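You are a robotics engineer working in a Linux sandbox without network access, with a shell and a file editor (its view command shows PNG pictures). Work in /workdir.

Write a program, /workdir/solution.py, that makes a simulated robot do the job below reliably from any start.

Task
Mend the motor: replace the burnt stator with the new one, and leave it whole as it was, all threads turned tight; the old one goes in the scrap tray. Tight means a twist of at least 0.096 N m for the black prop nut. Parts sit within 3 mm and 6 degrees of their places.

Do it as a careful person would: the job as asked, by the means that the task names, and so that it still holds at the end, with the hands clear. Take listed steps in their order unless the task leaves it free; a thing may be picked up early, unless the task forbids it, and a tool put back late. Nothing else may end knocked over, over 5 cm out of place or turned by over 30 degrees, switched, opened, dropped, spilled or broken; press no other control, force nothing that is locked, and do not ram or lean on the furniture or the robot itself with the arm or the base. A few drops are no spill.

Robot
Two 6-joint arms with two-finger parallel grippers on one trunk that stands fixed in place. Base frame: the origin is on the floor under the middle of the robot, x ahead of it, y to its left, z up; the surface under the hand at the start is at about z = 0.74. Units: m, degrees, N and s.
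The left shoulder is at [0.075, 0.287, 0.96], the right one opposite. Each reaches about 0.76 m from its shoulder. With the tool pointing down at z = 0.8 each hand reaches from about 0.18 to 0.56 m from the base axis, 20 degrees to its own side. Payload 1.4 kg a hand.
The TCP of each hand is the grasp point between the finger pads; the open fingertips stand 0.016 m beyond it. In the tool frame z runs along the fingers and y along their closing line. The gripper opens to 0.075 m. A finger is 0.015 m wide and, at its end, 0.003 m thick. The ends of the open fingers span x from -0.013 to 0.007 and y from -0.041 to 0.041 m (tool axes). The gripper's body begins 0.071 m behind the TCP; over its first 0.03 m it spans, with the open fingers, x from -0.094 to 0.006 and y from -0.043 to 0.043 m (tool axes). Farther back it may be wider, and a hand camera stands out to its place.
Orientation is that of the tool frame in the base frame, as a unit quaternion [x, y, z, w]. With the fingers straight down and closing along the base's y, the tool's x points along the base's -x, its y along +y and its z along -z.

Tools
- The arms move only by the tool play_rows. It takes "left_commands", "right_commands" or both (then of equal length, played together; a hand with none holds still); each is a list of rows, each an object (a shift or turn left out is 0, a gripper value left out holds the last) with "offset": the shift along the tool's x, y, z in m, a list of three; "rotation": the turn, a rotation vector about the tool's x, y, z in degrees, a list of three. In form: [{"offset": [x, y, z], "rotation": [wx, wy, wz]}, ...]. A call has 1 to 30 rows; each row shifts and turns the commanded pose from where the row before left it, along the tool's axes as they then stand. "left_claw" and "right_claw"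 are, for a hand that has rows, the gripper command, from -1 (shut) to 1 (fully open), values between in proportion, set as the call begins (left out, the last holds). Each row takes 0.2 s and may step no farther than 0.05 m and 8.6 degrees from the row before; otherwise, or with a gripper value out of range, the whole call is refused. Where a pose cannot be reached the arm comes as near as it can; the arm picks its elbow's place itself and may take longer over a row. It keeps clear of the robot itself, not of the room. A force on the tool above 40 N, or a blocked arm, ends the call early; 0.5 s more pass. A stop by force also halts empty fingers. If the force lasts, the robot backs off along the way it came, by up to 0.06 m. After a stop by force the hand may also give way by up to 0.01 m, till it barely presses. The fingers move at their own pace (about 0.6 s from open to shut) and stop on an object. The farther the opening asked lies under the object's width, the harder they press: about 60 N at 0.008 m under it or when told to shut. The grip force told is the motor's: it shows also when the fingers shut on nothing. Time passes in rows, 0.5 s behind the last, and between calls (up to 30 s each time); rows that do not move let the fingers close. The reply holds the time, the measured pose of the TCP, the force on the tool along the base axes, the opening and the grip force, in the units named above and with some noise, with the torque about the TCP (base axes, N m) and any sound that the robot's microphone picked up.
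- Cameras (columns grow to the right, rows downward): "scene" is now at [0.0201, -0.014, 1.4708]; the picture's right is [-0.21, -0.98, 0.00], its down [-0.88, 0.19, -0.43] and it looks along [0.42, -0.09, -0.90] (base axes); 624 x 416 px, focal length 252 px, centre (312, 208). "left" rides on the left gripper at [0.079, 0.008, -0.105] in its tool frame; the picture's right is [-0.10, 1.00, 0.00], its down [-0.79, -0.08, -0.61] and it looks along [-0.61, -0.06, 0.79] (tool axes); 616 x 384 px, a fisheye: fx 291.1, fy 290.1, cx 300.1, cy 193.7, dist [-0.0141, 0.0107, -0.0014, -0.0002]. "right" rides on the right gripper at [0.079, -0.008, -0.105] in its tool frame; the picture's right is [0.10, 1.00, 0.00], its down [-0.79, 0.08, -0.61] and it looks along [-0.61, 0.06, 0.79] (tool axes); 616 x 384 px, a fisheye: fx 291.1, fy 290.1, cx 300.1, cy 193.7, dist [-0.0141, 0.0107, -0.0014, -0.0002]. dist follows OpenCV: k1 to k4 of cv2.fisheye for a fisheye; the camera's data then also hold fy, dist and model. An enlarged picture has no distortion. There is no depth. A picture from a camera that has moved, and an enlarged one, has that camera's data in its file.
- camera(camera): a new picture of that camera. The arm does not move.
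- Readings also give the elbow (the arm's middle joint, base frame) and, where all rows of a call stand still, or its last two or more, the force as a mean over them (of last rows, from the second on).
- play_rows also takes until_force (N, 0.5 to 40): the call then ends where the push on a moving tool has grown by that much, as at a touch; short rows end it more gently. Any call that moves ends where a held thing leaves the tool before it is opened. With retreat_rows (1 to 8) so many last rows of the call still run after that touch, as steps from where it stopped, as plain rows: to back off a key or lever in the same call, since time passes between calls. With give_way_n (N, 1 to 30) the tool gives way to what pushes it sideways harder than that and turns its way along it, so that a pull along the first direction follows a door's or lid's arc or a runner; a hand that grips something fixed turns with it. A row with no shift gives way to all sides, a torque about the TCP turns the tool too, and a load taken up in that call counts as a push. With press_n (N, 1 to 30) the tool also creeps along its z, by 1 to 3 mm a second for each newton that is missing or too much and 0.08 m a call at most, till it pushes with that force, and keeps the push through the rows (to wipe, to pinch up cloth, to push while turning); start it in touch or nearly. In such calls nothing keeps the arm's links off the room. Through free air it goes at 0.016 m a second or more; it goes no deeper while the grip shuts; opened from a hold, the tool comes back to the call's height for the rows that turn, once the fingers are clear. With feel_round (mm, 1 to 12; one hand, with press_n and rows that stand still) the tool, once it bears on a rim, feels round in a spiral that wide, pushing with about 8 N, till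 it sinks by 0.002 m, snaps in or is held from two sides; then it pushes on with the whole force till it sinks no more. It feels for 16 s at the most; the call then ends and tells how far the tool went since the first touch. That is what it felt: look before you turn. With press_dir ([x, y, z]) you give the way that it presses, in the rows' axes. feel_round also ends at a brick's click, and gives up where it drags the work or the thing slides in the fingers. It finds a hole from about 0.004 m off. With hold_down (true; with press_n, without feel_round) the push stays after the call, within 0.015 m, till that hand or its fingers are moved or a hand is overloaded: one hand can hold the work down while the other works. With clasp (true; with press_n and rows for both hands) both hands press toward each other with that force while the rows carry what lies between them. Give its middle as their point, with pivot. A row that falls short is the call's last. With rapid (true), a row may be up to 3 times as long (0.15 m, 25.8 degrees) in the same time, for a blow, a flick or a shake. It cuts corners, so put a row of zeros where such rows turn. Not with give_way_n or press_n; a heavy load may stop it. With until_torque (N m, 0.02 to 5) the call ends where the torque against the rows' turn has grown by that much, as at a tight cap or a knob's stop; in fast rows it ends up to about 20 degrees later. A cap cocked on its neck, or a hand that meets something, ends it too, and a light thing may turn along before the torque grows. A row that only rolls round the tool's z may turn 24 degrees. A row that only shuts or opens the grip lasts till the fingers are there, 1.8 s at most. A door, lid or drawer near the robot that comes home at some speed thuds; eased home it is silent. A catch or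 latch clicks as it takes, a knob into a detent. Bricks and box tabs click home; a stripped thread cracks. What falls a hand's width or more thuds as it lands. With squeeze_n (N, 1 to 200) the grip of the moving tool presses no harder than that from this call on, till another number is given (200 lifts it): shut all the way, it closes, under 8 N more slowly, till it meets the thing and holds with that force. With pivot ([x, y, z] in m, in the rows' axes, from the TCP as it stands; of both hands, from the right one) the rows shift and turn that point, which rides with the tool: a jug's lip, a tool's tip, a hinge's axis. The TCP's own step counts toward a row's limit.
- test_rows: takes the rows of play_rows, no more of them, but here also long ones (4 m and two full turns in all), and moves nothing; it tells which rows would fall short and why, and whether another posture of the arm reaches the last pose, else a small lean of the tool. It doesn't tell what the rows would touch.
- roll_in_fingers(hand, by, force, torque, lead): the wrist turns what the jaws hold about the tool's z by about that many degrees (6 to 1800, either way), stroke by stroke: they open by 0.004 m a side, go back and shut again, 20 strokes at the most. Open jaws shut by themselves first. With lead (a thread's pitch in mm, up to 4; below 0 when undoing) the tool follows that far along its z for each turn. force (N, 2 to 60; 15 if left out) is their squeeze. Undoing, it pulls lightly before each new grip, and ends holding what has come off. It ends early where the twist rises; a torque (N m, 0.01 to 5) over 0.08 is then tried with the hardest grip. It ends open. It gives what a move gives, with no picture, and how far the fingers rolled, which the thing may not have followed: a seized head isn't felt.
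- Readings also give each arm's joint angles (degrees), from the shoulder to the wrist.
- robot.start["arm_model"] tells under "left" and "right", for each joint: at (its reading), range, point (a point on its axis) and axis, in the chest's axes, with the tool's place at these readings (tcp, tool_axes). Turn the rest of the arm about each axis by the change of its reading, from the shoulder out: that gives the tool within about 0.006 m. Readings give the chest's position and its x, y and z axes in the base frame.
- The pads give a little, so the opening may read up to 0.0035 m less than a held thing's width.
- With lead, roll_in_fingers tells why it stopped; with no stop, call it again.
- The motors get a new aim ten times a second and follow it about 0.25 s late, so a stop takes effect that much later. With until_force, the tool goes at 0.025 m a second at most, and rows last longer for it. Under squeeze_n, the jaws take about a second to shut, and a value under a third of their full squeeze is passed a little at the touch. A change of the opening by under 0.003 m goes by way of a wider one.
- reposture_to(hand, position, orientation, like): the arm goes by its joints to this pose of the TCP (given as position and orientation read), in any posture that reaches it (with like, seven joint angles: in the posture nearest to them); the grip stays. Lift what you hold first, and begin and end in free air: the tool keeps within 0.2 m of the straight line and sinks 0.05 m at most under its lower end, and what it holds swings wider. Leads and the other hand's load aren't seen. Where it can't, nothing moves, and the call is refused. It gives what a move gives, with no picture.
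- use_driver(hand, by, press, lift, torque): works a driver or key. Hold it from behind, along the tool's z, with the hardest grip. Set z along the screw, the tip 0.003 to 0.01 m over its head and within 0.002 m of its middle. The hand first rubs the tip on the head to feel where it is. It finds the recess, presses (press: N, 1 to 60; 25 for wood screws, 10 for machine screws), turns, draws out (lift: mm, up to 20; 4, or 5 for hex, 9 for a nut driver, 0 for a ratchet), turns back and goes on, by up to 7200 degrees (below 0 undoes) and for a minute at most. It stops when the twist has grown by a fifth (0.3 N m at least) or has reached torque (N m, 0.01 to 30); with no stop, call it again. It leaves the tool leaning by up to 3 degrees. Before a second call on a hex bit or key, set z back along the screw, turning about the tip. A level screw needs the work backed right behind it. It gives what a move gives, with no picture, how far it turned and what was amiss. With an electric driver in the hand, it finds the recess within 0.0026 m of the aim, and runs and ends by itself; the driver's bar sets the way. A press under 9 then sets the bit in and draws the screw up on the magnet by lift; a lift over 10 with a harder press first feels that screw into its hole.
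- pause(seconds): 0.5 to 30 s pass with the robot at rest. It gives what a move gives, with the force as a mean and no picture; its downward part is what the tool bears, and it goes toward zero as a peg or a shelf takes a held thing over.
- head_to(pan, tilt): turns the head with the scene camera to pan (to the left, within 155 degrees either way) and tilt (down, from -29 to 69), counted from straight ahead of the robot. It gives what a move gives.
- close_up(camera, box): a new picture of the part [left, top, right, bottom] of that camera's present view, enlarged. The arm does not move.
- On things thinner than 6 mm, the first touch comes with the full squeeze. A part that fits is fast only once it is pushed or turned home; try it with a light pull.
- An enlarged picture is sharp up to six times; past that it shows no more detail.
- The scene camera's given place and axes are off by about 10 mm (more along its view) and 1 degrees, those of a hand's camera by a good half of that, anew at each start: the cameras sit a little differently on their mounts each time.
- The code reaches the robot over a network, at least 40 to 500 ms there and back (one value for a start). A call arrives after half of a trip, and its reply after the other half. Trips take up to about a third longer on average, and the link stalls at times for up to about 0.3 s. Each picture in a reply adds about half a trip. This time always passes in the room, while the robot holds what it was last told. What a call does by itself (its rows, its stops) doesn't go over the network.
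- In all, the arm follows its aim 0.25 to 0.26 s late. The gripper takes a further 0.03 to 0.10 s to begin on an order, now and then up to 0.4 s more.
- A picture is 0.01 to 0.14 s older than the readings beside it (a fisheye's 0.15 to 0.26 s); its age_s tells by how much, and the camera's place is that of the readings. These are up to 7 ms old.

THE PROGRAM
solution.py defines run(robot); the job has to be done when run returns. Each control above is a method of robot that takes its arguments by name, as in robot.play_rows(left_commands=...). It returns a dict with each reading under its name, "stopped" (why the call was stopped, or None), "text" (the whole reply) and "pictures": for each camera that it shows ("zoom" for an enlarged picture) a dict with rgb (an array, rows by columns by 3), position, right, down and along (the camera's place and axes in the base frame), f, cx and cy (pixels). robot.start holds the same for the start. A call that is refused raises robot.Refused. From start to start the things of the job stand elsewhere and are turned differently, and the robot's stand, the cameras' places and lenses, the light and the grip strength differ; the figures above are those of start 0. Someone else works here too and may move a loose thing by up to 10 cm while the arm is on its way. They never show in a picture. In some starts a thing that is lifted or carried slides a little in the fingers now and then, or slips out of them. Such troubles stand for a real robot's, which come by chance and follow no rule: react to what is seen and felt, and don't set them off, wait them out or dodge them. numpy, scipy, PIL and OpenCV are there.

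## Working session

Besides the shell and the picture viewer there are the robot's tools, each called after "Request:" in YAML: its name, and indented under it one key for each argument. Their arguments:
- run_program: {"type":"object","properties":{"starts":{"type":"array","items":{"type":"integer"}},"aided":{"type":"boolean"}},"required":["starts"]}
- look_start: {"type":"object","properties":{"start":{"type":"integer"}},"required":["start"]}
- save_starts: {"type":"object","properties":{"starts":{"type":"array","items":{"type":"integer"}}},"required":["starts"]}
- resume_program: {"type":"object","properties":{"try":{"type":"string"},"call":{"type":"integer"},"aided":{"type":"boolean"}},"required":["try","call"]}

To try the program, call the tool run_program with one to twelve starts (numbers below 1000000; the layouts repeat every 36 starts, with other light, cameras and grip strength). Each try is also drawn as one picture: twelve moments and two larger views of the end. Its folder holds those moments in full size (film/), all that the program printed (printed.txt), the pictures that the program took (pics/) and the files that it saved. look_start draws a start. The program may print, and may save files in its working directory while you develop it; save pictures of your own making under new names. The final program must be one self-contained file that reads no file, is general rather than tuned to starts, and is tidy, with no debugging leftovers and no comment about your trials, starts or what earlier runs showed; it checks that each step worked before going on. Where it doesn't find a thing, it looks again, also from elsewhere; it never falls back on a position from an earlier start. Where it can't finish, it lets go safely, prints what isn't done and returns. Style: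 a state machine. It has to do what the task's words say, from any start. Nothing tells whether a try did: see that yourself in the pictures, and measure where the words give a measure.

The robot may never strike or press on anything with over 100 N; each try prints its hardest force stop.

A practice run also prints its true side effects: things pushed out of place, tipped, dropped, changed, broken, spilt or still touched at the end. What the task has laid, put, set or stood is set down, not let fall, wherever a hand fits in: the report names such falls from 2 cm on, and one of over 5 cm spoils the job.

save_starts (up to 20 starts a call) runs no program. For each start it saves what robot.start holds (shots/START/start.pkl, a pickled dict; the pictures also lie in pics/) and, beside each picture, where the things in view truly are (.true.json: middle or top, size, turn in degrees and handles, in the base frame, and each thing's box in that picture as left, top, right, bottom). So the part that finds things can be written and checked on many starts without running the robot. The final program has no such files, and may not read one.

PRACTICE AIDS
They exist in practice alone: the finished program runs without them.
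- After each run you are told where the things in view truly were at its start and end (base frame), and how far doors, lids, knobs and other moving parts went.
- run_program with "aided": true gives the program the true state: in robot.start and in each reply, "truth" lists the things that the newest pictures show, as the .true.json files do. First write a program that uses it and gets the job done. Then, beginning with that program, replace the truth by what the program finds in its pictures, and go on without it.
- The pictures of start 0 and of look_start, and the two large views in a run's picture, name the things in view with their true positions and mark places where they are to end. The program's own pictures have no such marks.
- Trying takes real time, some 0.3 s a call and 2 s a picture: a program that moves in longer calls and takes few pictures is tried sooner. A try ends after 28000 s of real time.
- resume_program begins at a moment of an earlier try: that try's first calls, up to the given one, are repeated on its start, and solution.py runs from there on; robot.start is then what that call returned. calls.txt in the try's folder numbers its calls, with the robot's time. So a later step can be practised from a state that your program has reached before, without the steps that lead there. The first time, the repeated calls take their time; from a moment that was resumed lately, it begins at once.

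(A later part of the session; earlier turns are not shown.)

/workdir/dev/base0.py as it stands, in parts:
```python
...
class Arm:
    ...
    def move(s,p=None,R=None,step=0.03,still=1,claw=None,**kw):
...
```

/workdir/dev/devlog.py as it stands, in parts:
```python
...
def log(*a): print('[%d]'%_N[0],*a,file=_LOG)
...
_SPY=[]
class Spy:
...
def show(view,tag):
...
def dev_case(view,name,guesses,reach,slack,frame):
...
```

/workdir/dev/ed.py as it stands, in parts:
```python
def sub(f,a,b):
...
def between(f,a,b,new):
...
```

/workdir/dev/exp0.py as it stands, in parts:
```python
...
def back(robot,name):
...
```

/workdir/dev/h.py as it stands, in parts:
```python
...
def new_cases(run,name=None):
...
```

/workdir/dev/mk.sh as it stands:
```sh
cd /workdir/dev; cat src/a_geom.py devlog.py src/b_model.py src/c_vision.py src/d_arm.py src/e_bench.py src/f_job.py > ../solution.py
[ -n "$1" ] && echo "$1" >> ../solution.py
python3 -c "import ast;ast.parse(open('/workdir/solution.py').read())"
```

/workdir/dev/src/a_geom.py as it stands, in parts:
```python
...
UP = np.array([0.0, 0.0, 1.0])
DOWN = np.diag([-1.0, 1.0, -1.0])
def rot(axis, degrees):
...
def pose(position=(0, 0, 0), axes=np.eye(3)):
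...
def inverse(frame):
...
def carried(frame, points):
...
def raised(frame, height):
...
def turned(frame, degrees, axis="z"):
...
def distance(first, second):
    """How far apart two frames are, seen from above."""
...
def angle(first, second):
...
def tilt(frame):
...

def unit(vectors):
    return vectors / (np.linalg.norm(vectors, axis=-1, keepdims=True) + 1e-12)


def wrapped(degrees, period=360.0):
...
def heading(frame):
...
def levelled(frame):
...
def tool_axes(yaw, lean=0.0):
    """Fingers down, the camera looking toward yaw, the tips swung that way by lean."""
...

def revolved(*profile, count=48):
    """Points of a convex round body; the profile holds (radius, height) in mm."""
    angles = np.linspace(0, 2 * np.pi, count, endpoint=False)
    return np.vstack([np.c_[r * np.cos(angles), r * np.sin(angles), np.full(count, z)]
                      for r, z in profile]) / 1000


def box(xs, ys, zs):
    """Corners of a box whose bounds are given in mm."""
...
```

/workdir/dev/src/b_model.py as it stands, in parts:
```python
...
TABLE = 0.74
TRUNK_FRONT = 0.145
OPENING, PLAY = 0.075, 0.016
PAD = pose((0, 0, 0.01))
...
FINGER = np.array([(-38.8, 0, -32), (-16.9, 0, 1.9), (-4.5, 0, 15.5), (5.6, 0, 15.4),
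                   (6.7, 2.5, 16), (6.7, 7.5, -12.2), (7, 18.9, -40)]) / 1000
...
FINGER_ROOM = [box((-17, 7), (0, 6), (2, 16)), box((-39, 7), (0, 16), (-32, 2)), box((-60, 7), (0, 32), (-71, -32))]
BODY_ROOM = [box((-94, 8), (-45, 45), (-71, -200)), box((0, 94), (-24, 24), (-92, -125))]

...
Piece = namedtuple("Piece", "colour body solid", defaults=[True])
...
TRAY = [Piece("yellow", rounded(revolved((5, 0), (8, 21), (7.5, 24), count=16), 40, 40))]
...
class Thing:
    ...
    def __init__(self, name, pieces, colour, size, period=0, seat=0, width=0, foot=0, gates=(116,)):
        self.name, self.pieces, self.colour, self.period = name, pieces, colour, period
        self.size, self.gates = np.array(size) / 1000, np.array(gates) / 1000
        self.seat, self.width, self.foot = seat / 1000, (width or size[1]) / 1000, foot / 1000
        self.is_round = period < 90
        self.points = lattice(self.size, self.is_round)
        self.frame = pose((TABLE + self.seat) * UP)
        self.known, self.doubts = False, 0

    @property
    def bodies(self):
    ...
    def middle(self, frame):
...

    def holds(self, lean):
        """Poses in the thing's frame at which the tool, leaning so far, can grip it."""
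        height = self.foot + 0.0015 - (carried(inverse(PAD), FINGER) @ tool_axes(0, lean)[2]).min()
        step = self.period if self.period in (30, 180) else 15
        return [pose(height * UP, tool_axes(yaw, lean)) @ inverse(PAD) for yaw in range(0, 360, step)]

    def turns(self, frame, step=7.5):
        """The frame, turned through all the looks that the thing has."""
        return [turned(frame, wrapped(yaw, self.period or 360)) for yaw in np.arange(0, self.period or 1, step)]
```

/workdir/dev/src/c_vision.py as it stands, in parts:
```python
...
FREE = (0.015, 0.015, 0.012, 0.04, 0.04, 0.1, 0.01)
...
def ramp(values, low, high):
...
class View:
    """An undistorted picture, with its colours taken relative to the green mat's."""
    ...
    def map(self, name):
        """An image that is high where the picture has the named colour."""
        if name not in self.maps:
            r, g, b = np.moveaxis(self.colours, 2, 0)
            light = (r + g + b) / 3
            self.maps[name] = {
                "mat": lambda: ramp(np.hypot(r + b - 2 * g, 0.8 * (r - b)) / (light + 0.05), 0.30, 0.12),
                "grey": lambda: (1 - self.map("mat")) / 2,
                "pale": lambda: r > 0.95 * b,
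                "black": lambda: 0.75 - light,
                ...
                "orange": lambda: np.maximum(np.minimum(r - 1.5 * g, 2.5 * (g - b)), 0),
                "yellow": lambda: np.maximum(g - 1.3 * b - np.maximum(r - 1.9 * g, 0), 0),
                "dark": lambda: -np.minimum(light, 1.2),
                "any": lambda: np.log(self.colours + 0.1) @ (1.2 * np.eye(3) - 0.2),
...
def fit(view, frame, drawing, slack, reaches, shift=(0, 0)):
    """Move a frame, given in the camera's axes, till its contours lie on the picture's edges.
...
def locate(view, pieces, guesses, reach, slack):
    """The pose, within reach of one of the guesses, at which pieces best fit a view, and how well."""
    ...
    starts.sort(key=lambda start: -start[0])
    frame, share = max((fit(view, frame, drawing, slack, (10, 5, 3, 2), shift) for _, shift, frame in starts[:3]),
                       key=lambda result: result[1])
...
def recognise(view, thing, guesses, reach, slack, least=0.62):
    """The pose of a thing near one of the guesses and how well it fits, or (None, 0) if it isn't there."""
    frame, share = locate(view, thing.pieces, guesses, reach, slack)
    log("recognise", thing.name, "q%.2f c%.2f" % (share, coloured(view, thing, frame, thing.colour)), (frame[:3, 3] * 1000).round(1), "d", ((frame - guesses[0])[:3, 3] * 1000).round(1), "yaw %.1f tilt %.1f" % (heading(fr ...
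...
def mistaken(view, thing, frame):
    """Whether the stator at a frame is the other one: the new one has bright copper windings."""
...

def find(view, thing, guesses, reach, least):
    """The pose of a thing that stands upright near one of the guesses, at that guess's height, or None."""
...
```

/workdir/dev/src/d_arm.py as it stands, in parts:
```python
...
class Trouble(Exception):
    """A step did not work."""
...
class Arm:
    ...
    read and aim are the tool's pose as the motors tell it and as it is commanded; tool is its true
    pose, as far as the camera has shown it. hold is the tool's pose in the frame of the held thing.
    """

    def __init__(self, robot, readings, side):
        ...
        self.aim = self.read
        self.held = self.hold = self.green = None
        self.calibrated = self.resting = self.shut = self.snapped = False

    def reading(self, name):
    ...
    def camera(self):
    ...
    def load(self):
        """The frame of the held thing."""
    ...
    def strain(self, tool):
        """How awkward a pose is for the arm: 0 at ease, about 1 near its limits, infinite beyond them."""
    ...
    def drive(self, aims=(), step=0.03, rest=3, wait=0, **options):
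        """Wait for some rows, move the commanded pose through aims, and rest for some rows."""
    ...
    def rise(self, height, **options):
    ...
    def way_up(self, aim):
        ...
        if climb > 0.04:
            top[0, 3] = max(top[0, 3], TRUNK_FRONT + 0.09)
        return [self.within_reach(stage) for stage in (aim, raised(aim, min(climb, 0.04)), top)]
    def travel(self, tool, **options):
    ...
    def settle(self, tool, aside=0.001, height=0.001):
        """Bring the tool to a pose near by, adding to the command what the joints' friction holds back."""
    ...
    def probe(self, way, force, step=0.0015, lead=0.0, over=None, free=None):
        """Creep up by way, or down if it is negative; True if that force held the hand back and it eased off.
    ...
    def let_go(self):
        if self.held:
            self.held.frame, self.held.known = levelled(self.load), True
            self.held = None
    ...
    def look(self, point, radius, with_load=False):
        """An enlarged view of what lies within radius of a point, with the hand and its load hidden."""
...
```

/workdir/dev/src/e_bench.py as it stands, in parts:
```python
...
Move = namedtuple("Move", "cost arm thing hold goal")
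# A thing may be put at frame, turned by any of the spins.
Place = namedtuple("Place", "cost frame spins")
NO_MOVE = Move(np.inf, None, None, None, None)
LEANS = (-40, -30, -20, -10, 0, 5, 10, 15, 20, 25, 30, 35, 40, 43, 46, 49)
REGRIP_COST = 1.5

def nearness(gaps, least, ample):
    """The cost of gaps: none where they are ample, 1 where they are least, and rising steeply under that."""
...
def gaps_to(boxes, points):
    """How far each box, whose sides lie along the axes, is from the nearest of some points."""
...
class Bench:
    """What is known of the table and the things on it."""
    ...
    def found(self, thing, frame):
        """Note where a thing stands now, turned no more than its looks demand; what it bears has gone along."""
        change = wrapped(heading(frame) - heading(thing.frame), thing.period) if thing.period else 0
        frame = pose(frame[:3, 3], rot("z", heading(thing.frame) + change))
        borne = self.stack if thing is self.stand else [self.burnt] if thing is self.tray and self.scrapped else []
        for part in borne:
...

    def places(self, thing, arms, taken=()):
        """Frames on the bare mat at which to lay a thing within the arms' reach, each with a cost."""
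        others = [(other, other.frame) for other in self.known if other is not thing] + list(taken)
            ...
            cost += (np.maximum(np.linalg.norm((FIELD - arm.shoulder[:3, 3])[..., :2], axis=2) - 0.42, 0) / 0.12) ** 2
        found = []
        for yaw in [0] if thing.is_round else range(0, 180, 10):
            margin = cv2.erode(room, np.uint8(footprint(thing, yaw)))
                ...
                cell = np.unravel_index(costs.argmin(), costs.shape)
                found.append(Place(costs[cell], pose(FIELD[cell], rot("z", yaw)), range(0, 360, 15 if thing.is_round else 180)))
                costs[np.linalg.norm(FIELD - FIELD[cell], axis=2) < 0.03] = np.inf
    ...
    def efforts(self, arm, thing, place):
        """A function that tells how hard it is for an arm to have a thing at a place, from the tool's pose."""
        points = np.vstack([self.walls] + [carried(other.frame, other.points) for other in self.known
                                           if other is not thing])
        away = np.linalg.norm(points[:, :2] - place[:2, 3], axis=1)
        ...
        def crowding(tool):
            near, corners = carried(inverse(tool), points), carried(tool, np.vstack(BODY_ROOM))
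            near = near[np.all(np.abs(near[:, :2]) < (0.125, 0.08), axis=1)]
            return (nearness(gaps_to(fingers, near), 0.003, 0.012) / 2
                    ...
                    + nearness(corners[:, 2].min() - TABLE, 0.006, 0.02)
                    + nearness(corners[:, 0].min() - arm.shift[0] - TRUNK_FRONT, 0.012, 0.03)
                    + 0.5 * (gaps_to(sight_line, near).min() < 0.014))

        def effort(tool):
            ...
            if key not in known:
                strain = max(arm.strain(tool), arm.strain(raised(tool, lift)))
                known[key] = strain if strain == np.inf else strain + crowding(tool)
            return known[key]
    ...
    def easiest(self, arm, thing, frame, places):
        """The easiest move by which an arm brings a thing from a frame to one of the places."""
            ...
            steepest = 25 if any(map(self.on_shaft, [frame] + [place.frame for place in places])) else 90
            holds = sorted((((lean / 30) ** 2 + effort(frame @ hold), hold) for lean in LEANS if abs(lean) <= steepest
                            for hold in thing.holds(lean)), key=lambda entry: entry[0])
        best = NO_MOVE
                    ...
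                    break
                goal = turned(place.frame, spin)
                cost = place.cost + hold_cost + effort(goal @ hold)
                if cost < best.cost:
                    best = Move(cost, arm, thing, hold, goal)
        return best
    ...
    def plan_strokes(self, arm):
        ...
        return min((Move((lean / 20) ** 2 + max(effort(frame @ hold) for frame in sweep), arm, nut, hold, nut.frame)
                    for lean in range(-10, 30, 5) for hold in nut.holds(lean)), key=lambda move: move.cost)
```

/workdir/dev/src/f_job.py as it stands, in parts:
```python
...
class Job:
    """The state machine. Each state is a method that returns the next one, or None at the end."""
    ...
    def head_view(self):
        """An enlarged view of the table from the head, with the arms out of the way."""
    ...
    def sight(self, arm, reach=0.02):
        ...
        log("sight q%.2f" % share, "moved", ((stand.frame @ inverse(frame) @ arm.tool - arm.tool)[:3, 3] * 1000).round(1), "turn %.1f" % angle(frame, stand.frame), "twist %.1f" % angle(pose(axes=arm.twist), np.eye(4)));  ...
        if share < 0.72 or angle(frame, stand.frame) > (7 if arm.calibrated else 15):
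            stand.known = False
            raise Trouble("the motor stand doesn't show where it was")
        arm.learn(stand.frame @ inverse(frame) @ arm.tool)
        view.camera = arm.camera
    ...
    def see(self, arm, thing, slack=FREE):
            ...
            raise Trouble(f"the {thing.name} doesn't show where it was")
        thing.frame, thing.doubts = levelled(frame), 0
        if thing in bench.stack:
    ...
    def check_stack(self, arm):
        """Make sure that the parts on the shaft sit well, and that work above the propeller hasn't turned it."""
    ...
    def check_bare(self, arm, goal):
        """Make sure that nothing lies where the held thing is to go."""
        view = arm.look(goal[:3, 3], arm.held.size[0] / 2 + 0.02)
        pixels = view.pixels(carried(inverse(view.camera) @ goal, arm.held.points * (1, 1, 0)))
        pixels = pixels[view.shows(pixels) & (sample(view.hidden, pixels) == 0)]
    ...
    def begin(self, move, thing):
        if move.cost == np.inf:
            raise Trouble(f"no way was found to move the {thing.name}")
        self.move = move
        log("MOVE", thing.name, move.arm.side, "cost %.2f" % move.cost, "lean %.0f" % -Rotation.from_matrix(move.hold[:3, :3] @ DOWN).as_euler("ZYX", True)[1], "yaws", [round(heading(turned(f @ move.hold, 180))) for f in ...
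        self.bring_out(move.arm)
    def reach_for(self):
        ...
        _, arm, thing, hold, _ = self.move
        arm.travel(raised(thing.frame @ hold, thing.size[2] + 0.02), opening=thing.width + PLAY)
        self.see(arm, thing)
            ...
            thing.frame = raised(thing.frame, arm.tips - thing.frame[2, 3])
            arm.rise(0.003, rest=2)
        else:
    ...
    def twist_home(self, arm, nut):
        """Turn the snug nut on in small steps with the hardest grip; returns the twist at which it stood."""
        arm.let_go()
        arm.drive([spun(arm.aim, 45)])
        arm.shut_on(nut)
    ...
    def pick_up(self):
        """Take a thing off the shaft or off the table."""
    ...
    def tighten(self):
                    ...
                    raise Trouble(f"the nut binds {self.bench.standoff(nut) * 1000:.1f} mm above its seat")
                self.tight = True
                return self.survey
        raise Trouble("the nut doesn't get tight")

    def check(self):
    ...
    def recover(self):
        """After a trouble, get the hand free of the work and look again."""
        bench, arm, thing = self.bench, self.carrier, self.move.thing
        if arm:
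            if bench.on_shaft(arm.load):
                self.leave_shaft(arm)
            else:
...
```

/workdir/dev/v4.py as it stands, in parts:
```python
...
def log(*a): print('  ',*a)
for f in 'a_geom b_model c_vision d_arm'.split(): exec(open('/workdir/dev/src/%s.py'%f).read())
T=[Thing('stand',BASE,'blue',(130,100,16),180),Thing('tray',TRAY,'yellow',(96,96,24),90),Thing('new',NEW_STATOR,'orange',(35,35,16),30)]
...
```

```bash
cd /workdir/dev; echo $PYTHONPATH; cat > py <<'E'
#!/bin/sh
PYTHONPATH=/workdir/dev:$PYTHONPATH exec python3 "$@"
E
chmod +x py; ./py /tmp/a.py
```

```text
[('left hand would fall short: row N, N, N, N, N, N, N, N, N, N, N, N, N, N, N, N, N, N, N, N, N, N, N, N, N, N (row N: the arm would meet the other arm;', 27), ('right hand would fall short: row N, N, N, N, N, N, N, N, N, N, N, N, N, N, N, N, N, N, N, N, N, N, N, N, N, N (row N: the arm would meet the other arm', 23), ("right hand would fall short: row N, N, N, N (row N: the arm would meet the robot's body; short by N m and N degrees; no clear posture reaches the last", 18), ("right hand would fall short: row N, N, N, N, N, N (row N: the arm would meet the robot's body; short by N m and N degrees; no clear posture reaches th", 12)]
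('left', 0.1) -120/-40:<18 -120/-20:<41 -120/0:<74 -120/20:<91 -120/43:<114 -90/-40:<115 -90/-20:<115 -90/0:<115 -90/20:<115 -90/43:<125 -60/-40:<136 -60/-20:152 -60/0:142 -60/20:142 -60/43:126 -30/-40:142 -30/-20:112 -30/0:97 -30/20:152 -30/43:148 0/-20:<107 0/0:66 0/20:165 0/43:159 30/-40:142 30/-20:112 30/0:97 30/20:162 30/43:158
('left', -0.05) -150/-40:<-42 -150/-20:<-1 -150/0:<56 -150/20:<85 -150/43:<126 -120/-20:<41 -120/0:<74 -120/20:<91 -120/43:<114 -90/-20:<115 -90/0:<115 -90/20:<115 -90/43:<115 -60/-20:<112 -60/0:<92 -60/20:<72 -60/43:<46 -30/-20:<102 -30/0:<67 -30/20:<32 -30/43:<8 0/-20:<107 0/0:<66 0/20:<25 0/43:<-1 30/-40:<142 30/-20:<102 30/0:<67 30/20:<32 30/43:<58
('left', -0.2) -150/0:<56 -150/20:<85 -150/43:<126 -120/20:<91 -120/43:<114 -90/20:<115 -90/43:<115 -60/20:<72 -60/43:<46 -30/20:<32 -30/43:<8 0/0:<66 0/20:<25 0/43:<-1 30/-40:<142 30/-20:<102 30/0:<67 30/20:<32
('right', 0.1) -30/-40:<142 -30/-20:<102 -30/0:<67 -30/20:<32 -30/43:<68 0/-20:<107 0/0:<66 0/20:<25 0/43:<-1 30/-20:<102 30/0:<67 30/20:<32 30/43:<8 60/0:<92 60/20:<72 60/43:<46 90/0:<115 90/20:<115 90/43:<115 120/-20:<41 120/0:<74 120/20:<91 120/43:<114 150/-40:<-42 150/-20:<-1 150/0:<56 150/20:<85 150/43:<126
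('right', -0.05) -30/-40:142 -30/-20:112 -30/0:97 -30/20:162 -30/43:158 0/-20:<107 0/0:<66 0/20:<25 0/43:<-1 30/-40:<142 30/-20:<102 30/0:<67 30/20:<32 30/43:<8 60/-40:<136 60/-20:<112 60/0:<92 60/20:<72 60/43:<46 90/-40:<115 90/-20:<115 90/0:<115 90/20:<115 90/43:<115 120/-40:<18 120/-20:<41 120/0:<74 120/20:<91 120/43:<114 150/-40:<-42 150/-20:<-1 150/0:<56 150/20:<85 150/43:<126
('right', -0.15) -60/-40:166 -60/-20:152 -60/0:142 -60/20:152 -30/-40:142 -30/-20:112 -30/0:97 -30/20:162 -30/43:158 0/-20:<107 0/0:66 0/20:165 0/43:159 30/-40:142 30/-20:112 30/0:97 30/20:152 30/43:148 60/-40:166 60/-20:152 60/0:142 60/20:142 60/43:<136 90/-40:175 90/-20:175 90/0:175 90/20:175 90/43:175 120/-40:<18 120/-20:151 120/0:174 120/20:171 120/43:174
('right', -0.25) -60/-40:166 -60/-20:152 -60/0:142 -60/20:152 -60/43:136 -30/-40:142 -30/-20:112 -30/0:97 -30/20:162 -30/43:158 0/-20:<107 0/0:96 0/20:165 0/43:159 30/-40:142 30/-20:112 30/0:97 30/20:152 30/43:148 60/-40:166 60/-20:152 60/0:142 60/20:142 60/43:126 90/-40:175 90/-20:175 90/0:175 90/20:175 90/43:175
('right', -0.35) -90/-40:175 -90/-20:175 -90/0:175 -90/20:175 -90/43:175 -60/-40:166 -60/-20:152 -60/0:142 -60/20:152 -60/43:136 -30/-40:142 -30/-20:112 -30/0:97 -30/20:162 -30/43:158 0/-20:<107 0/0:96 0/20:165 0/43:159 30/-40:142 30/-20:112 30/0:97 30/20:152 30/43:148 60/-40:166 60/-20:152 60/0:142 60/20:142 60/43:126
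```

```bash
cd /workdir/dev; cat > /tmp/a.py <<'E'
from h import *
out=pickle.load(open('/workdir/runs/029_start3/tr.pkl','rb'))
D=[]
for side,y,yaw,lean,aims,txt in out:
    m=[int(k) for k in re.findall(r"row (\d+): the arm would meet the robot's body",txt) if int(k)>1]
    if m and side=='right' and y in(-.15,-.35): D.append((y,yaw,lean,aims[min(m)-1]))
seen=set()
for y,yaw,lean,a in D:
    if (yaw,lean) in seen or yaw<0: continue
    seen.add((yaw,lean)); u=-a[0,:3]
    print(yaw,lean,'u',u.round(2),'tcp x %.0f'%(a[0,3]*1000),'env %.0f'%(1000*carried(a,np.vstack([box((-94,8),(-58,58),(-71,-200))])) [:,0].min()), 'cam %.0f'%(1000*carried(a,BODY_ROOM[1])[:,0].min()))
E
./py /tmp/a.py
```

```text
0 0 u [ 1. -0. -0.] tcp x 160 env 152 cam 66
0 20 u [ 0.94 -0.   -0.34] tcp x 297 env 221 cam 165
0 43 u [ 0.73 -0.   -0.68] tcp x 313 env 171 cam 159
30 -40 u [0.66 0.5  0.56] tcp x 166 env 171 cam 142
30 -20 u [0.81 0.5  0.3 ] tcp x 173 env 158 cam 112
30 0 u [ 0.87  0.5  -0.  ] tcp x 190 env 154 cam 97
30 20 u [ 0.81  0.5  -0.3 ] tcp x 277 env 182 cam 152
30 43 u [ 0.63  0.5  -0.59] tcp x 294 env 142 cam 149
60 -40 u [0.38 0.87 0.32] tcp x 193 env 163 cam 166
60 -20 u [0.47 0.87 0.17] tcp x 202 env 160 cam 152
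60 0 u [ 0.5   0.87 -0.  ] tcp x 210 env 156 cam 142
60 20 u [ 0.47  0.87 -0.17] tcp x 228 env 140 cam 142
90 -40 u [0. 1. 0.] tcp x 220 env 162 cam 196
90 -20 u [0. 1. 0.] tcp x 220 env 162 cam 196
90 0 u [ 0.  1. -0.] tcp x 220 env 162 cam 196
90 20 u [ 0.  1. -0.] tcp x 220 env 162 cam 196
90 43 u [ 0.  1. -0.] tcp x 220 env 162 cam 196
120 -20 u [-0.47  0.87 -0.17] tcp x 268 env 140 cam 226
120 0 u [-0.5   0.87 -0.  ] tcp x 260 env 163 cam 239
120 20 u [-0.47  0.87  0.17] tcp x 242 env 159 cam 237
120 43 u [-0.37  0.87  0.34] tcp x 223 env 163 cam 234
60 43 u [ 0.37  0.87 -0.34] tcp x 237 env 115 cam 139
```

```bash
cd /workdir/dev; cat ed.py; cp -r src src_v2; cat > /tmp/e.py <<'E'
from ed import *
A,B,C,D,E_,F=['src/%s.py'%n for n in('a_geom','b_model','c_vision','d_arm','e_bench','f_job')]
sub(A,'''def unit(vectors):''','''def tip_of(frame):
    """0 if a frame stands about upright, 90 if it lies on its side, 180 if it stands on its head."""
    return 90 * round(tilt(frame) / 90)


def unit(vectors):''')
sub(A,'''def revolved(''','''def lean_of(tool):
    return np.degrees(np.arctan2(-tool[2, 0], -tool[2, 2]))


def revolved(''')
sub(B,'TRUNK_FRONT = 0.145','TRUNK_FRONT = 0.162')
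sub(B,'box((-94, 8), (-45, 45), (-71, -200))','box((-94, 8), (-58, 58), (-71, -200))')
between(B,'''    def holds(self, lean):''','''    def turns(self''','''    def looks(self, view, frame):
        """The pieces by which the thing shows in a view."""
        return self.pieces if carried(inverse(frame), view.camera[:3, 3])[2] > 0 else self.underside

    def lie(self, tip):
        """The thing's frame when it rests on the origin with its top tipped toward x by so many degrees."""
        axes = rot("y", tip)
        return pose(np.abs(axes[2]) @ self.size / 2 * UP, axes) @ pose(-self.size[2] / 2 * UP)

    def height(self, frame):
        return self.size[0 if tip_of(frame) == 90 else 2]

    def ground(self, frame):
        """The level frame under the thing."""
        forward = turned(frame, -90, "y") if tip_of(frame) == 90 else frame
        return pose(self.middle(frame) - self.height(frame) / 2 * UP, rot("z", heading(forward)))

    def rested(self, frame):
        """The nearest frame in which the thing can rest on something level."""
        rest = self.ground(frame) @ self.lie(tip_of(frame))
        return turned(rest, heading(inverse(rest) @ frame))

    def holds(self, frame, lean):
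        """Poses in the thing's frame at which the tool, leaning so far from the thing's axis, can grip it."""
        height = self.foot + 0.0015 - (carried(inverse(PAD), FINGER) @ tool_axes(0, lean)[2]).min()
        step = 180 if tip_of(frame) == 90 else self.period if self.period in (30, 180) else 15
        base = inverse(frame) @ self.ground(frame) @ self.lie(tip_of(frame) % 180)
        return [base @ pose(height * UP, tool_axes(yaw, lean)) @ inverse(PAD) for yaw in range(0, 360, step)]

''')
sub(B,'''        self.known, self.doubts = False, 0
''','''        self.known, self.doubts = False, 0
        self.underside = [Piece("any", np.vstack(self.bodies))]
''')
sub(C,'''    frame, share = locate(view, thing.pieces, guesses, reach, slack)''','''    frame, share = locate(view, thing.looks(view, guesses[0]), guesses, reach, slack)''')
sub(D,'TRUNK_FRONT + 0.09','TRUNK_FRONT + 0.075')
sub(D,'self.held.frame, self.held.known = levelled(self.load), True','self.held.frame, self.held.known = self.held.rested(self.load), True')
sub(D,'''        self.held = self.hold = self.green = None
''','''        self.held = self.hold = self.green = None
        self.shunned = []
''')
sub(D,'''pose, as far as the camera has shown it. hold is the tool's pose in the frame of the held thing.
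''','''pose, as far as the camera has shown it. hold is the tool's pose in the frame of the held thing.
    shunned holds the poses at which something went wrong.
''')
sub(E_,'''# A thing may be put at frame, turned by any of the spins.
Place = namedtuple("Place", "cost frame spins")''','''# A thing may be put on frame, turned by any of the spins and tipped by tip.
Place = namedtuple("Place", "cost frame spins tip", defaults=[0])''')
sub(E_,'''LEANS = (-40, -30, -20, -10, 0, 5, 10, 15, 20, 25, 30, 35, 40, 43, 46, 49)
REGRIP_COST = 1.5''','''LEANS = (-46, -40, -30, -20, -10, 0, 5, 10, 15, 20, 25, 30, 35, 40, 43, 46, 49, 52, 90)
# How far one grip tips a thing; it falls the rest of the quarter turn by itself.
TIPPING = 82
REGRIP_COST, MOST_COST = 1.5, 30''')
sub(E_,'''    def places(self, thing, arms, taken=()):
        """Frames on the bare mat at which to lay a thing within the arms' reach, each with a cost."""''','''    def places(self, thing, arms, taken=(), tipping=0):
        """Places on the bare mat at which to lay a thing within the arms' reach, as it lay or tipped back."""''')
sub(E_,'''        found = []
        for yaw in [0] if thing''','''        found, spins = [], range(0, 360, 15 if thing.is_round else 180)
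        for yaw in [0] if thing''')
sub(E_,'''rot("z", yaw)), range(0, 360, 15 if thing.is_round else 180)))''','''rot("z", yaw)), spins, tip_of(thing.frame) - tipping))''')
sub(E_,'''TRUNK_FRONT, 0.012, 0.03)
                    + 0.5 * (gaps_to(sight_line, near).min() < 0.014))''','''TRUNK_FRONT, 0.012, 0.025)
                    + 0.5 * (gaps_to(sight_line, near).min() < 0.014)
                    + 0.7 * sum(distance(tool, other) < 0.03 and angle(tool, other) < 20 for other in arm.shunned))''')
sub(E_,'''                strain = max(arm.strain(tool), arm.strain(raised(tool, lift)))
''','''                strain = max(arm.strain(tool), arm.strain(raised(tool, lift))) if -42 < lean_of(tool) < 50 else np.inf
''')
sub(E_,'''            holds = sorted((((lean / 30) ** 2 + effort(frame @ hold), hold) for lean in LEANS if abs(lean) <= steepest
                            for hold in thing.holds(lean)), key=lambda entry: entry[0])''','''            holds = [hold for lean in LEANS if abs(lean) <= steepest for hold in thing.holds(frame, lean)]
            holds = sorted((((lean_of(frame @ hold) / 30) ** 2 + effort(frame @ hold), hold) for hold in holds),
                           key=lambda entry: entry[0])''')
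sub(E_,'''                goal = turned(place.frame, spin)
''','''                goal = turned(place.frame, spin)
                if place.tip:
                    goal = turned(goal @ thing.lie(place.tip), -np.degrees(np.arctan2(hold[1, 2], hold[0, 2])))
''')
sub(E_,'''for lean in range(-10, 30, 5) for hold in nut.holds(lean)), key''','''for lean in range(-10, 30, 5) for hold in nut.holds(nut.frame, lean)), key''')
sub(E_,'''        change = wrapped(heading(frame) - heading(thing.frame), thing.period) if thing.period else 0
        frame = pose(frame[:3, 3], rot("z", heading(thing.frame) + change))
''','''        back = heading(inverse(frame) @ thing.frame)
        frame = turned(frame, back - wrapped(back, thing.period) if thing.period else back)
''')
sub(F,'''        if move.cost == np.inf:''','''        if move.cost > MOST_COST:''')
sub(F,'''        thing.frame, thing.doubts = levelled(frame), 0''','''        thing.frame, thing.doubts = thing.rested(frame), 0''')
between(F,'''        arm.travel(raised(thing.frame @ hold, thing.size[2] + 0.02)''','''            arm.rise(0.003, rest=2)''','''        height, on_motor = thing.height(thing.frame), thing in self.bench.stack

        def clearance():
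            return arm.tips - thing.ground(thing.frame)[2, 3]

        arm.travel(raised(thing.frame @ hold, height + (0.02 if on_motor else 0.035)), opening=thing.width + PLAY)
        self.see(arm, thing)
        arm.settle(raised(thing.frame @ hold, height + 0.003), 0.003, 0.004)
        if on_motor:
            arm.settle(raised(thing.frame @ hold, 0.001), 0.003, 0.004)
        elif arm.probe(-clearance() - 0.012, 3, 0.002, clearance() - 0.005):
            log("floor %.1f" % (1000 * clearance()))  #DEV
            if clearance() > 0.007:
                raise Trouble(f"the fingers met something on their way down beside the {thing.name}")
            thing.frame = raised(thing.frame, clearance())
''')
sub(F,'''        view = arm.look(goal[:3, 3], arm.held.size[0] / 2 + 0.02)
        pixels = view.pixels(carried(inverse(view.camera) @ goal, arm.held.points * (1, 1, 0)))''','''        view = arm.look(goal[:3, 3], arm.held.size[0] / 2 + 0.02)
        pixels = view.pixels(carried(inverse(view.camera) @ arm.held.ground(goal), arm.held.points * (1, 1, 0)))''')
sub(F,'''        arm.let_go()
        arm.rise(thing.size[2] + 0.015, step=0.01)''','''        arm.let_go()
        arm.rise(thing.height(thing.frame) + 0.015, step=0.01)''')
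sub(F,'''        bench, arm, thing = self.bench, self.carrier, self.move.thing
        if arm:''','''        bench, arm, thing = self.bench, self.carrier, self.move.thing
        if self.move.arm:
            self.move.arm.shunned.append(self.move.arm.tool)
        if arm:''')
sub(F,'''"lean %.0f" % -Rotation.from_matrix(move.hold[:3, :3] @ DOWN).as_euler("ZYX", True)[1]''','''"lean %.0f" % lean_of(thing.frame @ move.hold) + (" tip %.0f>%.0f" % (tilt(thing.frame), tilt(move.goal)) if tilt(thing.frame) + tilt(move.goal) > 1 else "")''')
E
./py /tmp/e.py; cat > x4.py <<'E'
DEV_TROUBLES=12
class XJob(Job):
    todo=None
    def see(self,arm,thing,slack=FREE):
        try: Job.see(self,arm,thing,slack)
        except Trouble:
            if not tip_of(thing.frame): raise
            log("XX not seen"); thing.known=True
    def survey(self):
        if self.todo is None: return Job.survey(self)
        arm,t=self.main,self.move.thing
        g=t.ground(t.frame); way=(g-arm.shoulder)[:2,3]; y0=np.degrees(np.arctan2(way[1],way[0]))
        for dy,lean in ((-60,0),(0,0),(50,15)):
            tool=pose(g[:3,3]+(t.height(t.frame)+0.045)*UP,tool_axes(y0+dy,lean))
            if arm.strain(tool)<5 and carried(tool,np.vstack(BODY_ROOM))[:,0].min()-arm.shift[0]>0.175:
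                arm.travel(tool,opening=OPENING); v=arm.look(t.middle(t.frame),0.04); dev_case(v,"lie "+t.name,[t.frame],0,dict(_SPY[0].truth),t.frame); show(v,"lie_%s_%d"%(t.name,tip_of(t.frame)))
        v=self.head_view(); dev_case(v,"head "+t.name,[t.frame],0,dict(_SPY[0].truth),[(o.name,o.frame) for o in self.bench.known])
        return self.choose
    def choose(self):
        b,arm=self.bench,self.main
        if b.bell in b.stack: return Job.choose(self)
        if self.todo is None:
            self.todo=[(t,k) for t in (b.nut,b.new,b.bell,b.collar) for k in (82,172,98,8)]+[(b.spinner,82),(b.spinner,8)]
        if not self.todo:
            t=b.propeller
            e=b.efforts(arm,t,t.frame); h=min(t.holds(t.frame,-40),key=lambda h:e(t.frame@h))
            if e(t.frame@h)>8: return None
            self.move=Move(0,arm,t,h,t.frame); self.pick_up()
            arm.drive([raised(arm.aim,0.06),pose((0.40,-0.15,1.0),tool_axes(70,-20))]); 
            for lean in (40,60,80):
                arm.drive([pose((0.40,-0.1,1.05),tool_axes(90,lean))]); p=self.head.pixels(carried(inverse(self.head.camera),arm.tool[:3,3])).astype(int)
                show(View(self.robot.close_up(camera="scene",box=[int(p[0]-70),int(max(p[1]-70,0)),int(p[0]+70),int(p[1]+70)])["pictures"]["zoom"]),"under")
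            return None
        t,k=self.todo.pop(0)
        pl=[p._replace(tip=8 if k==172 else k) for p in b.places(t,[arm])]
        if k==172:
            f=t.lie(180); m=b.easiest(arm,t,t.frame@f,pl); m=m._replace(hold=f@m.hold,goal=m.goal@f)
        else: m=b.easiest(arm,t,t.frame,pl)
        self.begin(m,t)
        return self.pick_up
    def recover(self):
        if self.todo is None or self.carrier: return Job.recover(self)
        self.todo=[x for x in self.todo if x[0] is not self.move.thing]
        self.move.thing.known=True
        return Job.recover(self)
def run(robot):
    XJob(Spy(robot)).run()
def dev_keep(job,state): pass
E
sh mk.sh "$(cat x4.py)"; sed -n 1,40p p2.py | cut -c1-220
```

```text
def sub(f,a,b):
    f='/workdir/dev/src/'+f; s=open(f).read(); assert s.count(a)==1,(f,a,s.count(a)); open(f,'w').write(s.replace(a,b))
def between(f,a,b,new):
    f='/workdir/dev/src/'+f; s=open(f).read(); assert s.count(a)==1,(f,a,s.count(a)); i=s.index(a); j=s.index(b,i+1) if b else len(s); open(f,'w').write(s[:i]+new+s[j:])
from h import *
import time
from multiprocessing import Pool
cv2.setNumThreads(1)
CH={int(f.split('start')[1].split('/')[0])%36:f for f in sorted(glob.glob('/workdir/runs/*/dbg/003_chart.pkl'))}
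class R:
    Refused=KeyError
def one(k):
    r=R(); r.start=pickle.load(open('/workdir/shots/%d/start.pkl'%k,'rb')); job=Job(r); b=job.bench
    r.start['pictures']['scene']=pickle.load(open(CH[k],'rb'))[0]
    job.search(View(r.start['pictures']['scene']),job.missing); miss=[t.name for t in job.missing]
    j=json.load(open(glob.glob('/workdir/shots/%d/pics/*scene.true.json'%k)[0])); T={t['name']:t for t in (j if isinstance(j,list) else j['things'])}
    for f in glob.glob('/workdir/shots/%d/pics/*t.true.json'%k):
        j=json.load(open(f))
        for t in (j if isinstance(j,list) else j['things']): T.setdefault(t['name'],t)
    for th,n in ((b.stand,'motor test stand'),(b.tray,'scrap tray'),(b.new,'stator')):
        t=T.get(n,dict(centre=[.369,.311],yaw=0)); th.known or b.found(th,pose((*t['centre'][:2],TABLE),rot('z',t['yaw'])))
    def chart():
        v=View(r.start['pictures']['scene']); b.chart(v); return v
    v=chart(); im=np.ascontiguousarray(r.start['pictures']['scene']['rgb']).copy()
    for q in v.pixels(carried(inverse(v.camera),b.walls[b.walls[:,2]<TABLE+.02])): cv2.circle(im,tuple(q.round().astype(int)),1,(255,0,0),-1)
    job.bring_out=lambda arm:None
    for a in job.arms: a.calibrated=True; a.aim=pose(REST_PLACES[a.side],tool_axes(-20))
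    bad=[]
    def go(arm,tool,tag):
        aims=arm.way_up(arm.aim)[1:]+(arm.way_up(tool)[::-1] if tool is not None else [pose(REST_PLACES[arm.side],tool_axes(-20))])
        for aim in aims:
            *p,l=between(arm.aim,aim,.03,8.2)
            for w in [*map(arm.within_reach,p),l]:
                _,m,s=arm.posture(w); st=np.linalg.norm((w-arm.aim)[:3,3]); arm.aim=w
                if m<0 or s<0 or st>.049: bad.append('%s:m%.0f,s%.0f,st%.0f'%(tag,m,1000*s,1000*st))
    o=[]; t0=time.time()
    for _ in range(22):
        try: st=job.choose().__name__
        except Trouble as e: o.append(str(e)); break
        if st=='check': break
        m=job.move
        def note(m): o.append('%s%s%.1f/%d'%(m.thing.name[:2] if m.thing is not b.nut else 'nu',m.arm.side[0].upper(),m.cost,round(-Rotation.from_matrix(m.hold[:3,:3]@DOWN).as_euler('ZYX',True)[1])))
        if m.cost>1.2: note(m)
        go(m.arm,m.thing.frame@m.hold,m.thing.name[:2])Traceback (most recent call last):
  File "/tmp/e.py", line 3, in <module>
    sub(A,'''def unit(vectors):''','''def tip_of(frame):
    ~~~^^^^^^^^^^^^^^^^^^^^^^^^^^^^^^^^^^^^^^^^^^^^^^^^^
        """0 if a frame stands about upright, 90 if it lies on its side, 180 if it stands on its head."""
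        ^^^^^^^^^^^^^^^^^^^^^^^^^^^^^^^^^^^^^^^^^^^^^^^^^^^^^^^^^^^^^^^^^^^^^^^^^^^^^^^^^^^^^^^^^^^^^^^^^
    ...<2 lines>...
    
    
    def unit(vectors):''')
    ^^^^^^^^^^^^^^^^^^^^^^
  File "/workdir/dev/ed.py", line 2, in sub
    f='/workdir/dev/src/'+f; s=open(f).read(); assert s.count(a)==1,(f,a,s.count(a)); open(f,'w').write(s.replace(a,b))
                               ~~~~^^^
FileNotFoundError: [Errno 2] No such file or directory: '/workdir/dev/src/src/a_geom.py'
```

```bash
cd /workdir/dev; cat >> ed.py <<'E'
A,B,C,D,E_,F=['%s.py'%n for n in('a_geom','b_model','c_vision','d_arm','e_bench','f_job')]
E
sed -i '2d' /tmp/e.py; ./py /tmp/e.py && sh mk.sh; sed -n 41,60p p2.py | cut -c1-250
cat > t2.py <<'E'
from h import *
from multiprocessing import Pool
cv2.setNumThreads(1)
om=View.map
def nm(s,name):
    if name=='yellow' and name not in s.maps and MODE:
        r,g,b=np.moveaxis(s.colours,2,0)
        s.maps[name]=ramp((g-1.3*b-np.maximum(r-1.9*g,0))/(g+0.1),0,MODE).astype('f4')
    return om(s,name)
View.map=nm
def one(run):
    global MODE
    out=[];t=Bench().tray
    for n,name,mk,guesses,reach,slack,frame in new_cases(run,'scrap tray'):
        if reach<.02: continue
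        o='%s %d'%(run,n)
        for MODE in (0,.25):
            v=mk();r=[]
            for h in (0,-.015,.015,-.03,.03):
                f,q=locate(v,t.pieces,[raised(guesses[0],h)],reach,slack); r.append((q,f))
            q,f=max(r,key=lambda x:x[0])
            o+=' | '+' '.join('%2.0f'%(100*x[0]) for x in r)+' d%s t%.1f'%(((f-guesses[0])[:3,3]*1000).round().astype(int),tilt(f))
        out.append(o)
    return out
for o in Pool(8).map(one,[os.path.basename(d) for d in sorted(glob.glob('/workdir/runs/02[78]*'))]):
    for l in o: print(l)
E
./py t2.py
```

```text
        if st=='tighten': job.tight=True; continue
        if st=='loosen':
            b.stack.pop(); m.arm.held=b.nut; m.arm.hold=m.hold; b.nut.known=False; job.set_aside(); m=job.move; m.arm.held=None
            if m.cost>1.2: note(m)
        elif m.thing in b.stack: b.stack.pop()
        go(m.arm,m.goal@m.hold,m.thing.name[:2]); go(m.arm,None,'w')
        m.thing.frame=m.goal; m.thing.known=True
        if b.on_shaft(m.goal): b.stack.append(m.thing)
        else: cv2.polylines(im,[cv2.convexHull(v.pixels(carried(inverse(v.camera)@m.goal,m.thing.points)).round().astype(np.int32))],True,(0,255,255),1)
        chart()
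    return '%d %.0fs %s %s'%(k,time.time()-t0,' '.join(o),(bad[:3]+miss) or ''),crop(im,v,b.stand.frame[:3,3],.36,300)
if __name__=='__main__':
    res=Pool(2).map(one,[int(a) for a in sys.argv[1:]] or sorted(CH))
    for s,_ in res: print(s)
    tile([i for _,i in res],6)
027_start37 310 | 79 61 31 32 32 d[ 2 15  0] t2.1 | 89 63 30 22 50 d[ 0 14  2] t2.1
027_start39 294 | 91 42 91 34 19 d[-2  0  3] t0.1 | 90 90 62 49 16 d[-2  0  3] t0.2
027_start39 333 | 90 57 41 54 27 d[-1 -1 -2] t0.1 | 90 90 90 21 90 d[-1 -1 -1] t0.1
027_start46 267 | 80 47 86 58 24 d[4 0 2] t0.9 | 92 61 92 27 52 d[4 0 3] t1.2
027_start48 281 | 76 57 48 21 35 d[0 3 0] t0.5 | 84 46 40 55 49 d[-1  3  1] t0.8
027_start61 262 | 100 61 57 62 51 d[-1  0 -2] t1.1 | 99 99 55 67 54 d[-1  0 -1] t0.3
027_start64 264 | 72 36 88 54 32 d[-3 -3  4] t1.1 | 87 67 87 49 59 d[-4 -4  4] t1.1
027_start69 289 | 72 55 86 35 86 d[-2  9  2] t0.7 | 69 71 37 16 32 d[-2 10  2] t0.8
027_start69 355 | 85 85 84 30 27 d[ 1 -3  0] t0.7 | 85 85 85 31  5 d[ 1 -3  0] t0.5
027_start9 268 | 87 79 51 54 48 d[ 6 -3 -1] t0.8 | 89 62 55 58 54 d[ 4 -3  1] t1.7
028_start36 341 | 61 63 53 65 47 d[ 10 -16 -18] t0.4 | 89 38 89 36 53 d[ 6 -2  4] t1.7
028_start36 381 | 70 81 58 52 43 d[12 -7  3] t2.3 | 84 23 62 41 54 d[ 7 -2  4] t1.7
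028_start38 263 | 93 46 93 54 17 d[-1 -6  4] t1.3 | 92 91 92 52 50 d[-1 -7  5] t1.5
028_start41 252 | 91 66 59 61 53 d[5 2 2] t0.5 | 90 50 56 46 50 d[5 1 3] t0.9
028_start42 326 | 17 14  0 54 16 d[ -4 -20 -41] t3.8 | 24  0 18 52 10 d[ -4 -20 -40] t3.5
028_start42 373 | 48 93 73 73 33 d[ 12   1 -11] t2.4 | 48 92 20 92 14 d[ 11   1 -10] t2.4
028_start42 420 | 26 32 16 100  1 d[-13 -11 -36] t5.0 | 20 32 18 99 11 d[-14 -11 -35] t4.7
028_start42 466 | 18 24  0 28 11 d[-12 -14 -37] t0.2 | 21 24 17 28  8 d[-12 -14 -37] t0.2
028_start42 511 | 18 24 22 62  0 d[ -9 -11 -39] t3.8 | 22 16 23 100 15 d[-16 -12 -37] t4.8
028_start42 555 | 23 27 21 62  0 d[-10 -10 -39] t4.0 | 23 18 21 100 13 d[-17 -11 -38] t5.0
028_start43 273 | 87 58 88 50 50 d[-5  7  3] t1.7 | 92 62 92 58 53 d[-6  6  4] t1.0
028_start47 273 | 82 55 72 46 49 d[ 2 -6  1] t1.8 | 86 56 86 53 26 d[ 1 -7  2] t1.1
028_start49 278 | 91 50 91 58 55 d[ 1 -7  2] t0.8 | 91 58 91 56 50 d[ 1 -7  3] t0.4
028_start51 310 | 62 39 66  8 29 d[-1 11  5] t3.1 | 67 49 86 41 21 d[-2 12  7] t2.3
028_start51 349 | 68 36 66 15 30 d[ 5 11  3] t4.4 | 68 50 87 22 21 d[-2 13  7] t2.2
028_start52 270 | 90 35 59 59 56 d[1 5 3] t0.9 | 91 30 91 44 56 d[0 4 4] t1.3
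028_start69 333 | 69 41 86 32 27 d[ 5 15  6] t3.0 | 87 33 87 25 27 d[ 4 15  6] t3.1
```

```bash
cd /workdir/dev; cat > /tmp/e.py <<'E'
from ed import *
sub(C,'''"yellow": lambda: np.maximum(g - 1.3 * b - np.maximum(r - 1.9 * g, 0), 0),''','''"yellow": lambda: ramp((g - 1.3 * b - np.maximum(r - 1.9 * g, 0)) / (g + 0.1), 0, 0.25),''')
sub(C,'''    frame, share = max((fit(view, frame, drawing, slack, (10, 5, 3, 2), shift) for _, shift, frame in starts[:3]),''','''    # The tray's outline is the only edge of its colour, so it can be sought from afar.
    reaches = (80, 80, 40, 20) * (pieces is TRAY) + (10, 5, 3, 2)
    frame, share = max((fit(view, frame, drawing, slack, reaches, shift) for _, shift, frame in starts[:3]),''')
E
./py /tmp/e.py; sh mk.sh; cat > t2.py <<'E'
from h import *
from multiprocessing import Pool
cv2.setNumThreads(1)
def one(run):
    out=[];t=Bench().tray;seen=set()
    for n,name,mk,guesses,reach,slack,frame in new_cases(run,'scrap tray'):
        if n in seen: continue
        seen.add(n)
        v=mk();r=[locate(v,t.pieces,[raised(guesses[0],h)],reach,slack) for h in ((0,-.02,.02) if reach>.02 else (0,))]
        out.append('%d:'%n+'/'.join('%.0f'%(100*x[1]) for x in r))
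    return run[1:]+' '+' '.join(out)
print(' | '.join(Pool(8).map(one,[os.path.basename(d) for d in sorted(glob.glob('/workdir/runs/02[78]*'))])))
E
./py t2.py; nproc
```

```text
27_start37 3:100 310:88/88/88 325:100 | 27_start39 3:100 294:90/90/90 333:90/90/90 | 27_start46 3:100 267:92/92/92 | 27_start48 3:100 281:84/84/84 | 27_start61 3:77 9:100 262:99/99/99 | 27_start64 3:100 264:87/87/87 | 27_start69 3:100 289:85/85/85 355:85/85/85 | 27_start9 3:100 268:90/89/89 | 28_start36 3:100 341:90/90/90 343:15 345:10 347:47 364:100 381:88/84/83 | 28_start38 3:100 263:92/92/92 | 28_start39 3:100 | 28_start40 3:100 | 28_start41 3:100 252:90/90/90 | 28_start42 3:82 326:100/100/16 332:100 373:92/92/92 379:100 420:99/99/99 426:100 466:100/100/23 472:100 511:100/100/24 517:100 555:100/100/26 | 28_start43 3:100 273:92/92/92 | 28_start47 3:100 273:86/86/86 | 28_start49 3:100 278:91/91/91 | 28_start51 3:100 310:88/88/88 312:5 316:25 332:100 349:86/86/86 363:100 | 28_start52 3:100 270:91/91/91 | 28_start69 3:100 333:87/87/87 349:100
2
```

```bash
cd /workdir/dev; cat > /tmp/e.py <<'E'
from ed import *
sub(C,'''reaches = (80, 80, 40, 20) * (pieces is TRAY) + (10, 5, 3, 2)''','''reaches = (1.5 * pixels, pixels, pixels / 2, pixels / 4) * (pieces is TRAY) + (10, 5, 3, 2)''')
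between(C,'def find(view',None,'''def find(view, thing, spots, reach, least):
    """The frame of a thing that rests near the first of the spots at which it shows, or None."""
    for spot in spots:
        frame, _ = recognise(view, thing, thing.turns(spot) if thing.is_round else [spot], reach, FREE, least)
        if frame is not None and not mistaken(view, thing, frame):
            foot = thing.ground(frame)[:3, 3]
            ray = foot - view.camera[:3, 3]
            return pose(ray * (spot[2, 3] - foot[2]) / ray[2]) @ thing.rested(frame)
    return None
''')
sub(F,'''        if share < 0.72 or angle(frame, stand.frame) > (7 if arm.calibrated else 15):
            stand.known = False
            raise Trouble("the motor stand doesn't show where it was")
''','''        if share < (0.72 if stand.doubts < 2 else 0.58) or angle(frame, stand.frame) > (7 if arm.calibrated else 15):
            stand.known, stand.doubts = False, stand.doubts + 1
            raise Trouble("the motor stand doesn't show where it was")
        if share >= 0.72:
            stand.doubts = 0
''')
sub(F,'''                self.tight = True
                return self.survey''','''                self.tight = True
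                arm.rise(nut.size[2] + 0.015, step=0.01)
                self.check_stack(arm)
                return self.survey''')
E
./py /tmp/e.py; sh mk.sh; ./py t2.py | sed 's/ [0-9]*:100//g'; time ./py p2.py
```

```text
27_start37 310:87/87/88 | 27_start39 294:90/90/90 333:90/90/90 | 27_start46 267:92/92/92 | 27_start48 281:84/84/84 | 27_start61 3:77 262:99/99/99 | 27_start64 264:87/87/87 | 27_start69 289:85/85/85 355:85/85/85 | 27_start9 268:89/89/89 | 28_start36 341:90/90/90 343:12 345:12 347:80 381:87/84/84 | 28_start38 263:92/92/92 | 28_start39 | 28_start40 | 28_start41 252:90/90/90 | 28_start42 3:82/100/100 373:92/92/92 420:99/99/99/100/22/100/100/100/100 | 28_start43 273:92/92/92 | 28_start47 273:86/85/86 | 28_start49 278:91/91/91 | 28_start51 310:88/88/88 312:10 316:19 349:87/86/86 | 28_start52 270:91/91/91 | 28_start69 333:87/87/87
0 11s nuR1.5/0 coR1.4/5 buR3.7/5 
1 11s buR4.3/10 buL1.4/20 neL3.6/15 
2 10s coR1.5/-10 beR1.2/0 neL4.2/15 
3 9s coR1.2/10 beR1.4/15 buR4.9/10 
4 10s buR3.4/10 
5 8s coR1.2/0 
6 16s buR4.2/5 buR2.2/30 
7 9s beR1.3/10 
8 18s buR4.7/5 buL2.1/30 
9 9s  
10 10s neR14.6/-40 ['new stator']
11 8s  
12 14s neL4.6/40 
13 9s  
14 9s buR1.3/25 
15 13s buR4.2/0 buL1.4/30 
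16 9s  
22 11s beR1.3/15 buR4.1/10 buL1.4/30 
25 14s nuL1.3/20 buL3.0/25 neL14.0/-30 neR7.0/35 nuL1.3/20 ['scrap tray', 'new stator']
28 11s buR3.7/0 
33 17s buR5.9/10 buL2.7/35 neR5.5/43 
real	2m57.421s
user	4m50.992s
sys	0m1.451s
```

```bash
cd /workdir/dev; cat > /tmp/e.py <<'E'
from ed import *
sub(B,'TRUNK_FRONT = 0.162\n','''TRUNK_FRONT = 0.16
TRUNK = box((1000 * TRUNK_FRONT,), range(-500, 500, 20), range(755, 840, 20))
''')
sub(E_,'''        points = np.vstack([self.walls] + [carried(other.frame, other.points) for other in self.known
                                           if other is not thing])''','''        points = np.vstack([self.walls, TRUNK + arm.shift,
                            *(carried(other.frame, other.points) for other in self.known if other is not thing)])''')
sub(E_,'''                    + nearness(corners[:, 0].min() - arm.shift[0] - TRUNK_FRONT, 0.012, 0.025)
''','')
E
./py /tmp/e.py; sh mk.sh; ./py p2.py 10 3 0 2; cat > /tmp/a.py <<'E'
from h import *
t=Bench().tray
for lo,hi in ((0,.25),(.05,.3),(.1,.35),(.15,.45)):
  o=[]
  for run,ns in (('028_start42',(3,326,373)),('027_start61',(3,)),('028_start51',(310,)),('027_start48',(281,)),('028_start36',(381,)),('027_start69',(3,289,))):
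    seen=set()
    for n,name,mk,guesses,reach,slack,frame in new_cases(run,'scrap tray'):
        if n in seen or n not in ns: continue
        seen.add(n); v=mk(); r,g,b=np.moveaxis(v.colours,2,0)
        v.maps['yellow']=ramp((g-1.3*b-np.maximum(r-1.9*g,0))/(g+0.1),lo,hi).astype('f4')
        o.append('%.0f'%(100*locate(v,t.pieces,guesses,reach,slack)[1]))
  print(lo,hi,o)
E
./py /tmp/a.py
```

```text
10 9s neR1.3/-10 ['new stator']
3 12s coR1.2/10 beR1.4/15 buR4.9/10 
0 13s nuR1.2/0 coR1.4/5 buR3.7/5 
2 11s coR1.5/-10 beR1.2/0 neL4.2/15 
0 0.25 ['82', '100', '92', '77', '88', '84', '87', '100', '85']
0.05 0.3 ['96', '100', '92', '76', '85', '84', '82', '100', '84']
0.1 0.35 ['100', '100', '92', '75', '81', '81', '82', '100', '84']
0.15 0.45 ['100', '100', '93', '69', '80', '81', '72', '100', '83']
```

```bash
cd /workdir/dev; cat > /tmp/e.py <<'E'
from ed import *
sub(C,'(g + 0.1), 0, 0.25),','(g + 0.1), 0.05, 0.3),')
sub(E_,'(0.125, 0.08)','(0.125, 0.09)')
E
./py /tmp/e.py; sh mk.sh "$(cat x4.py)"
```

```text
(no output)
```

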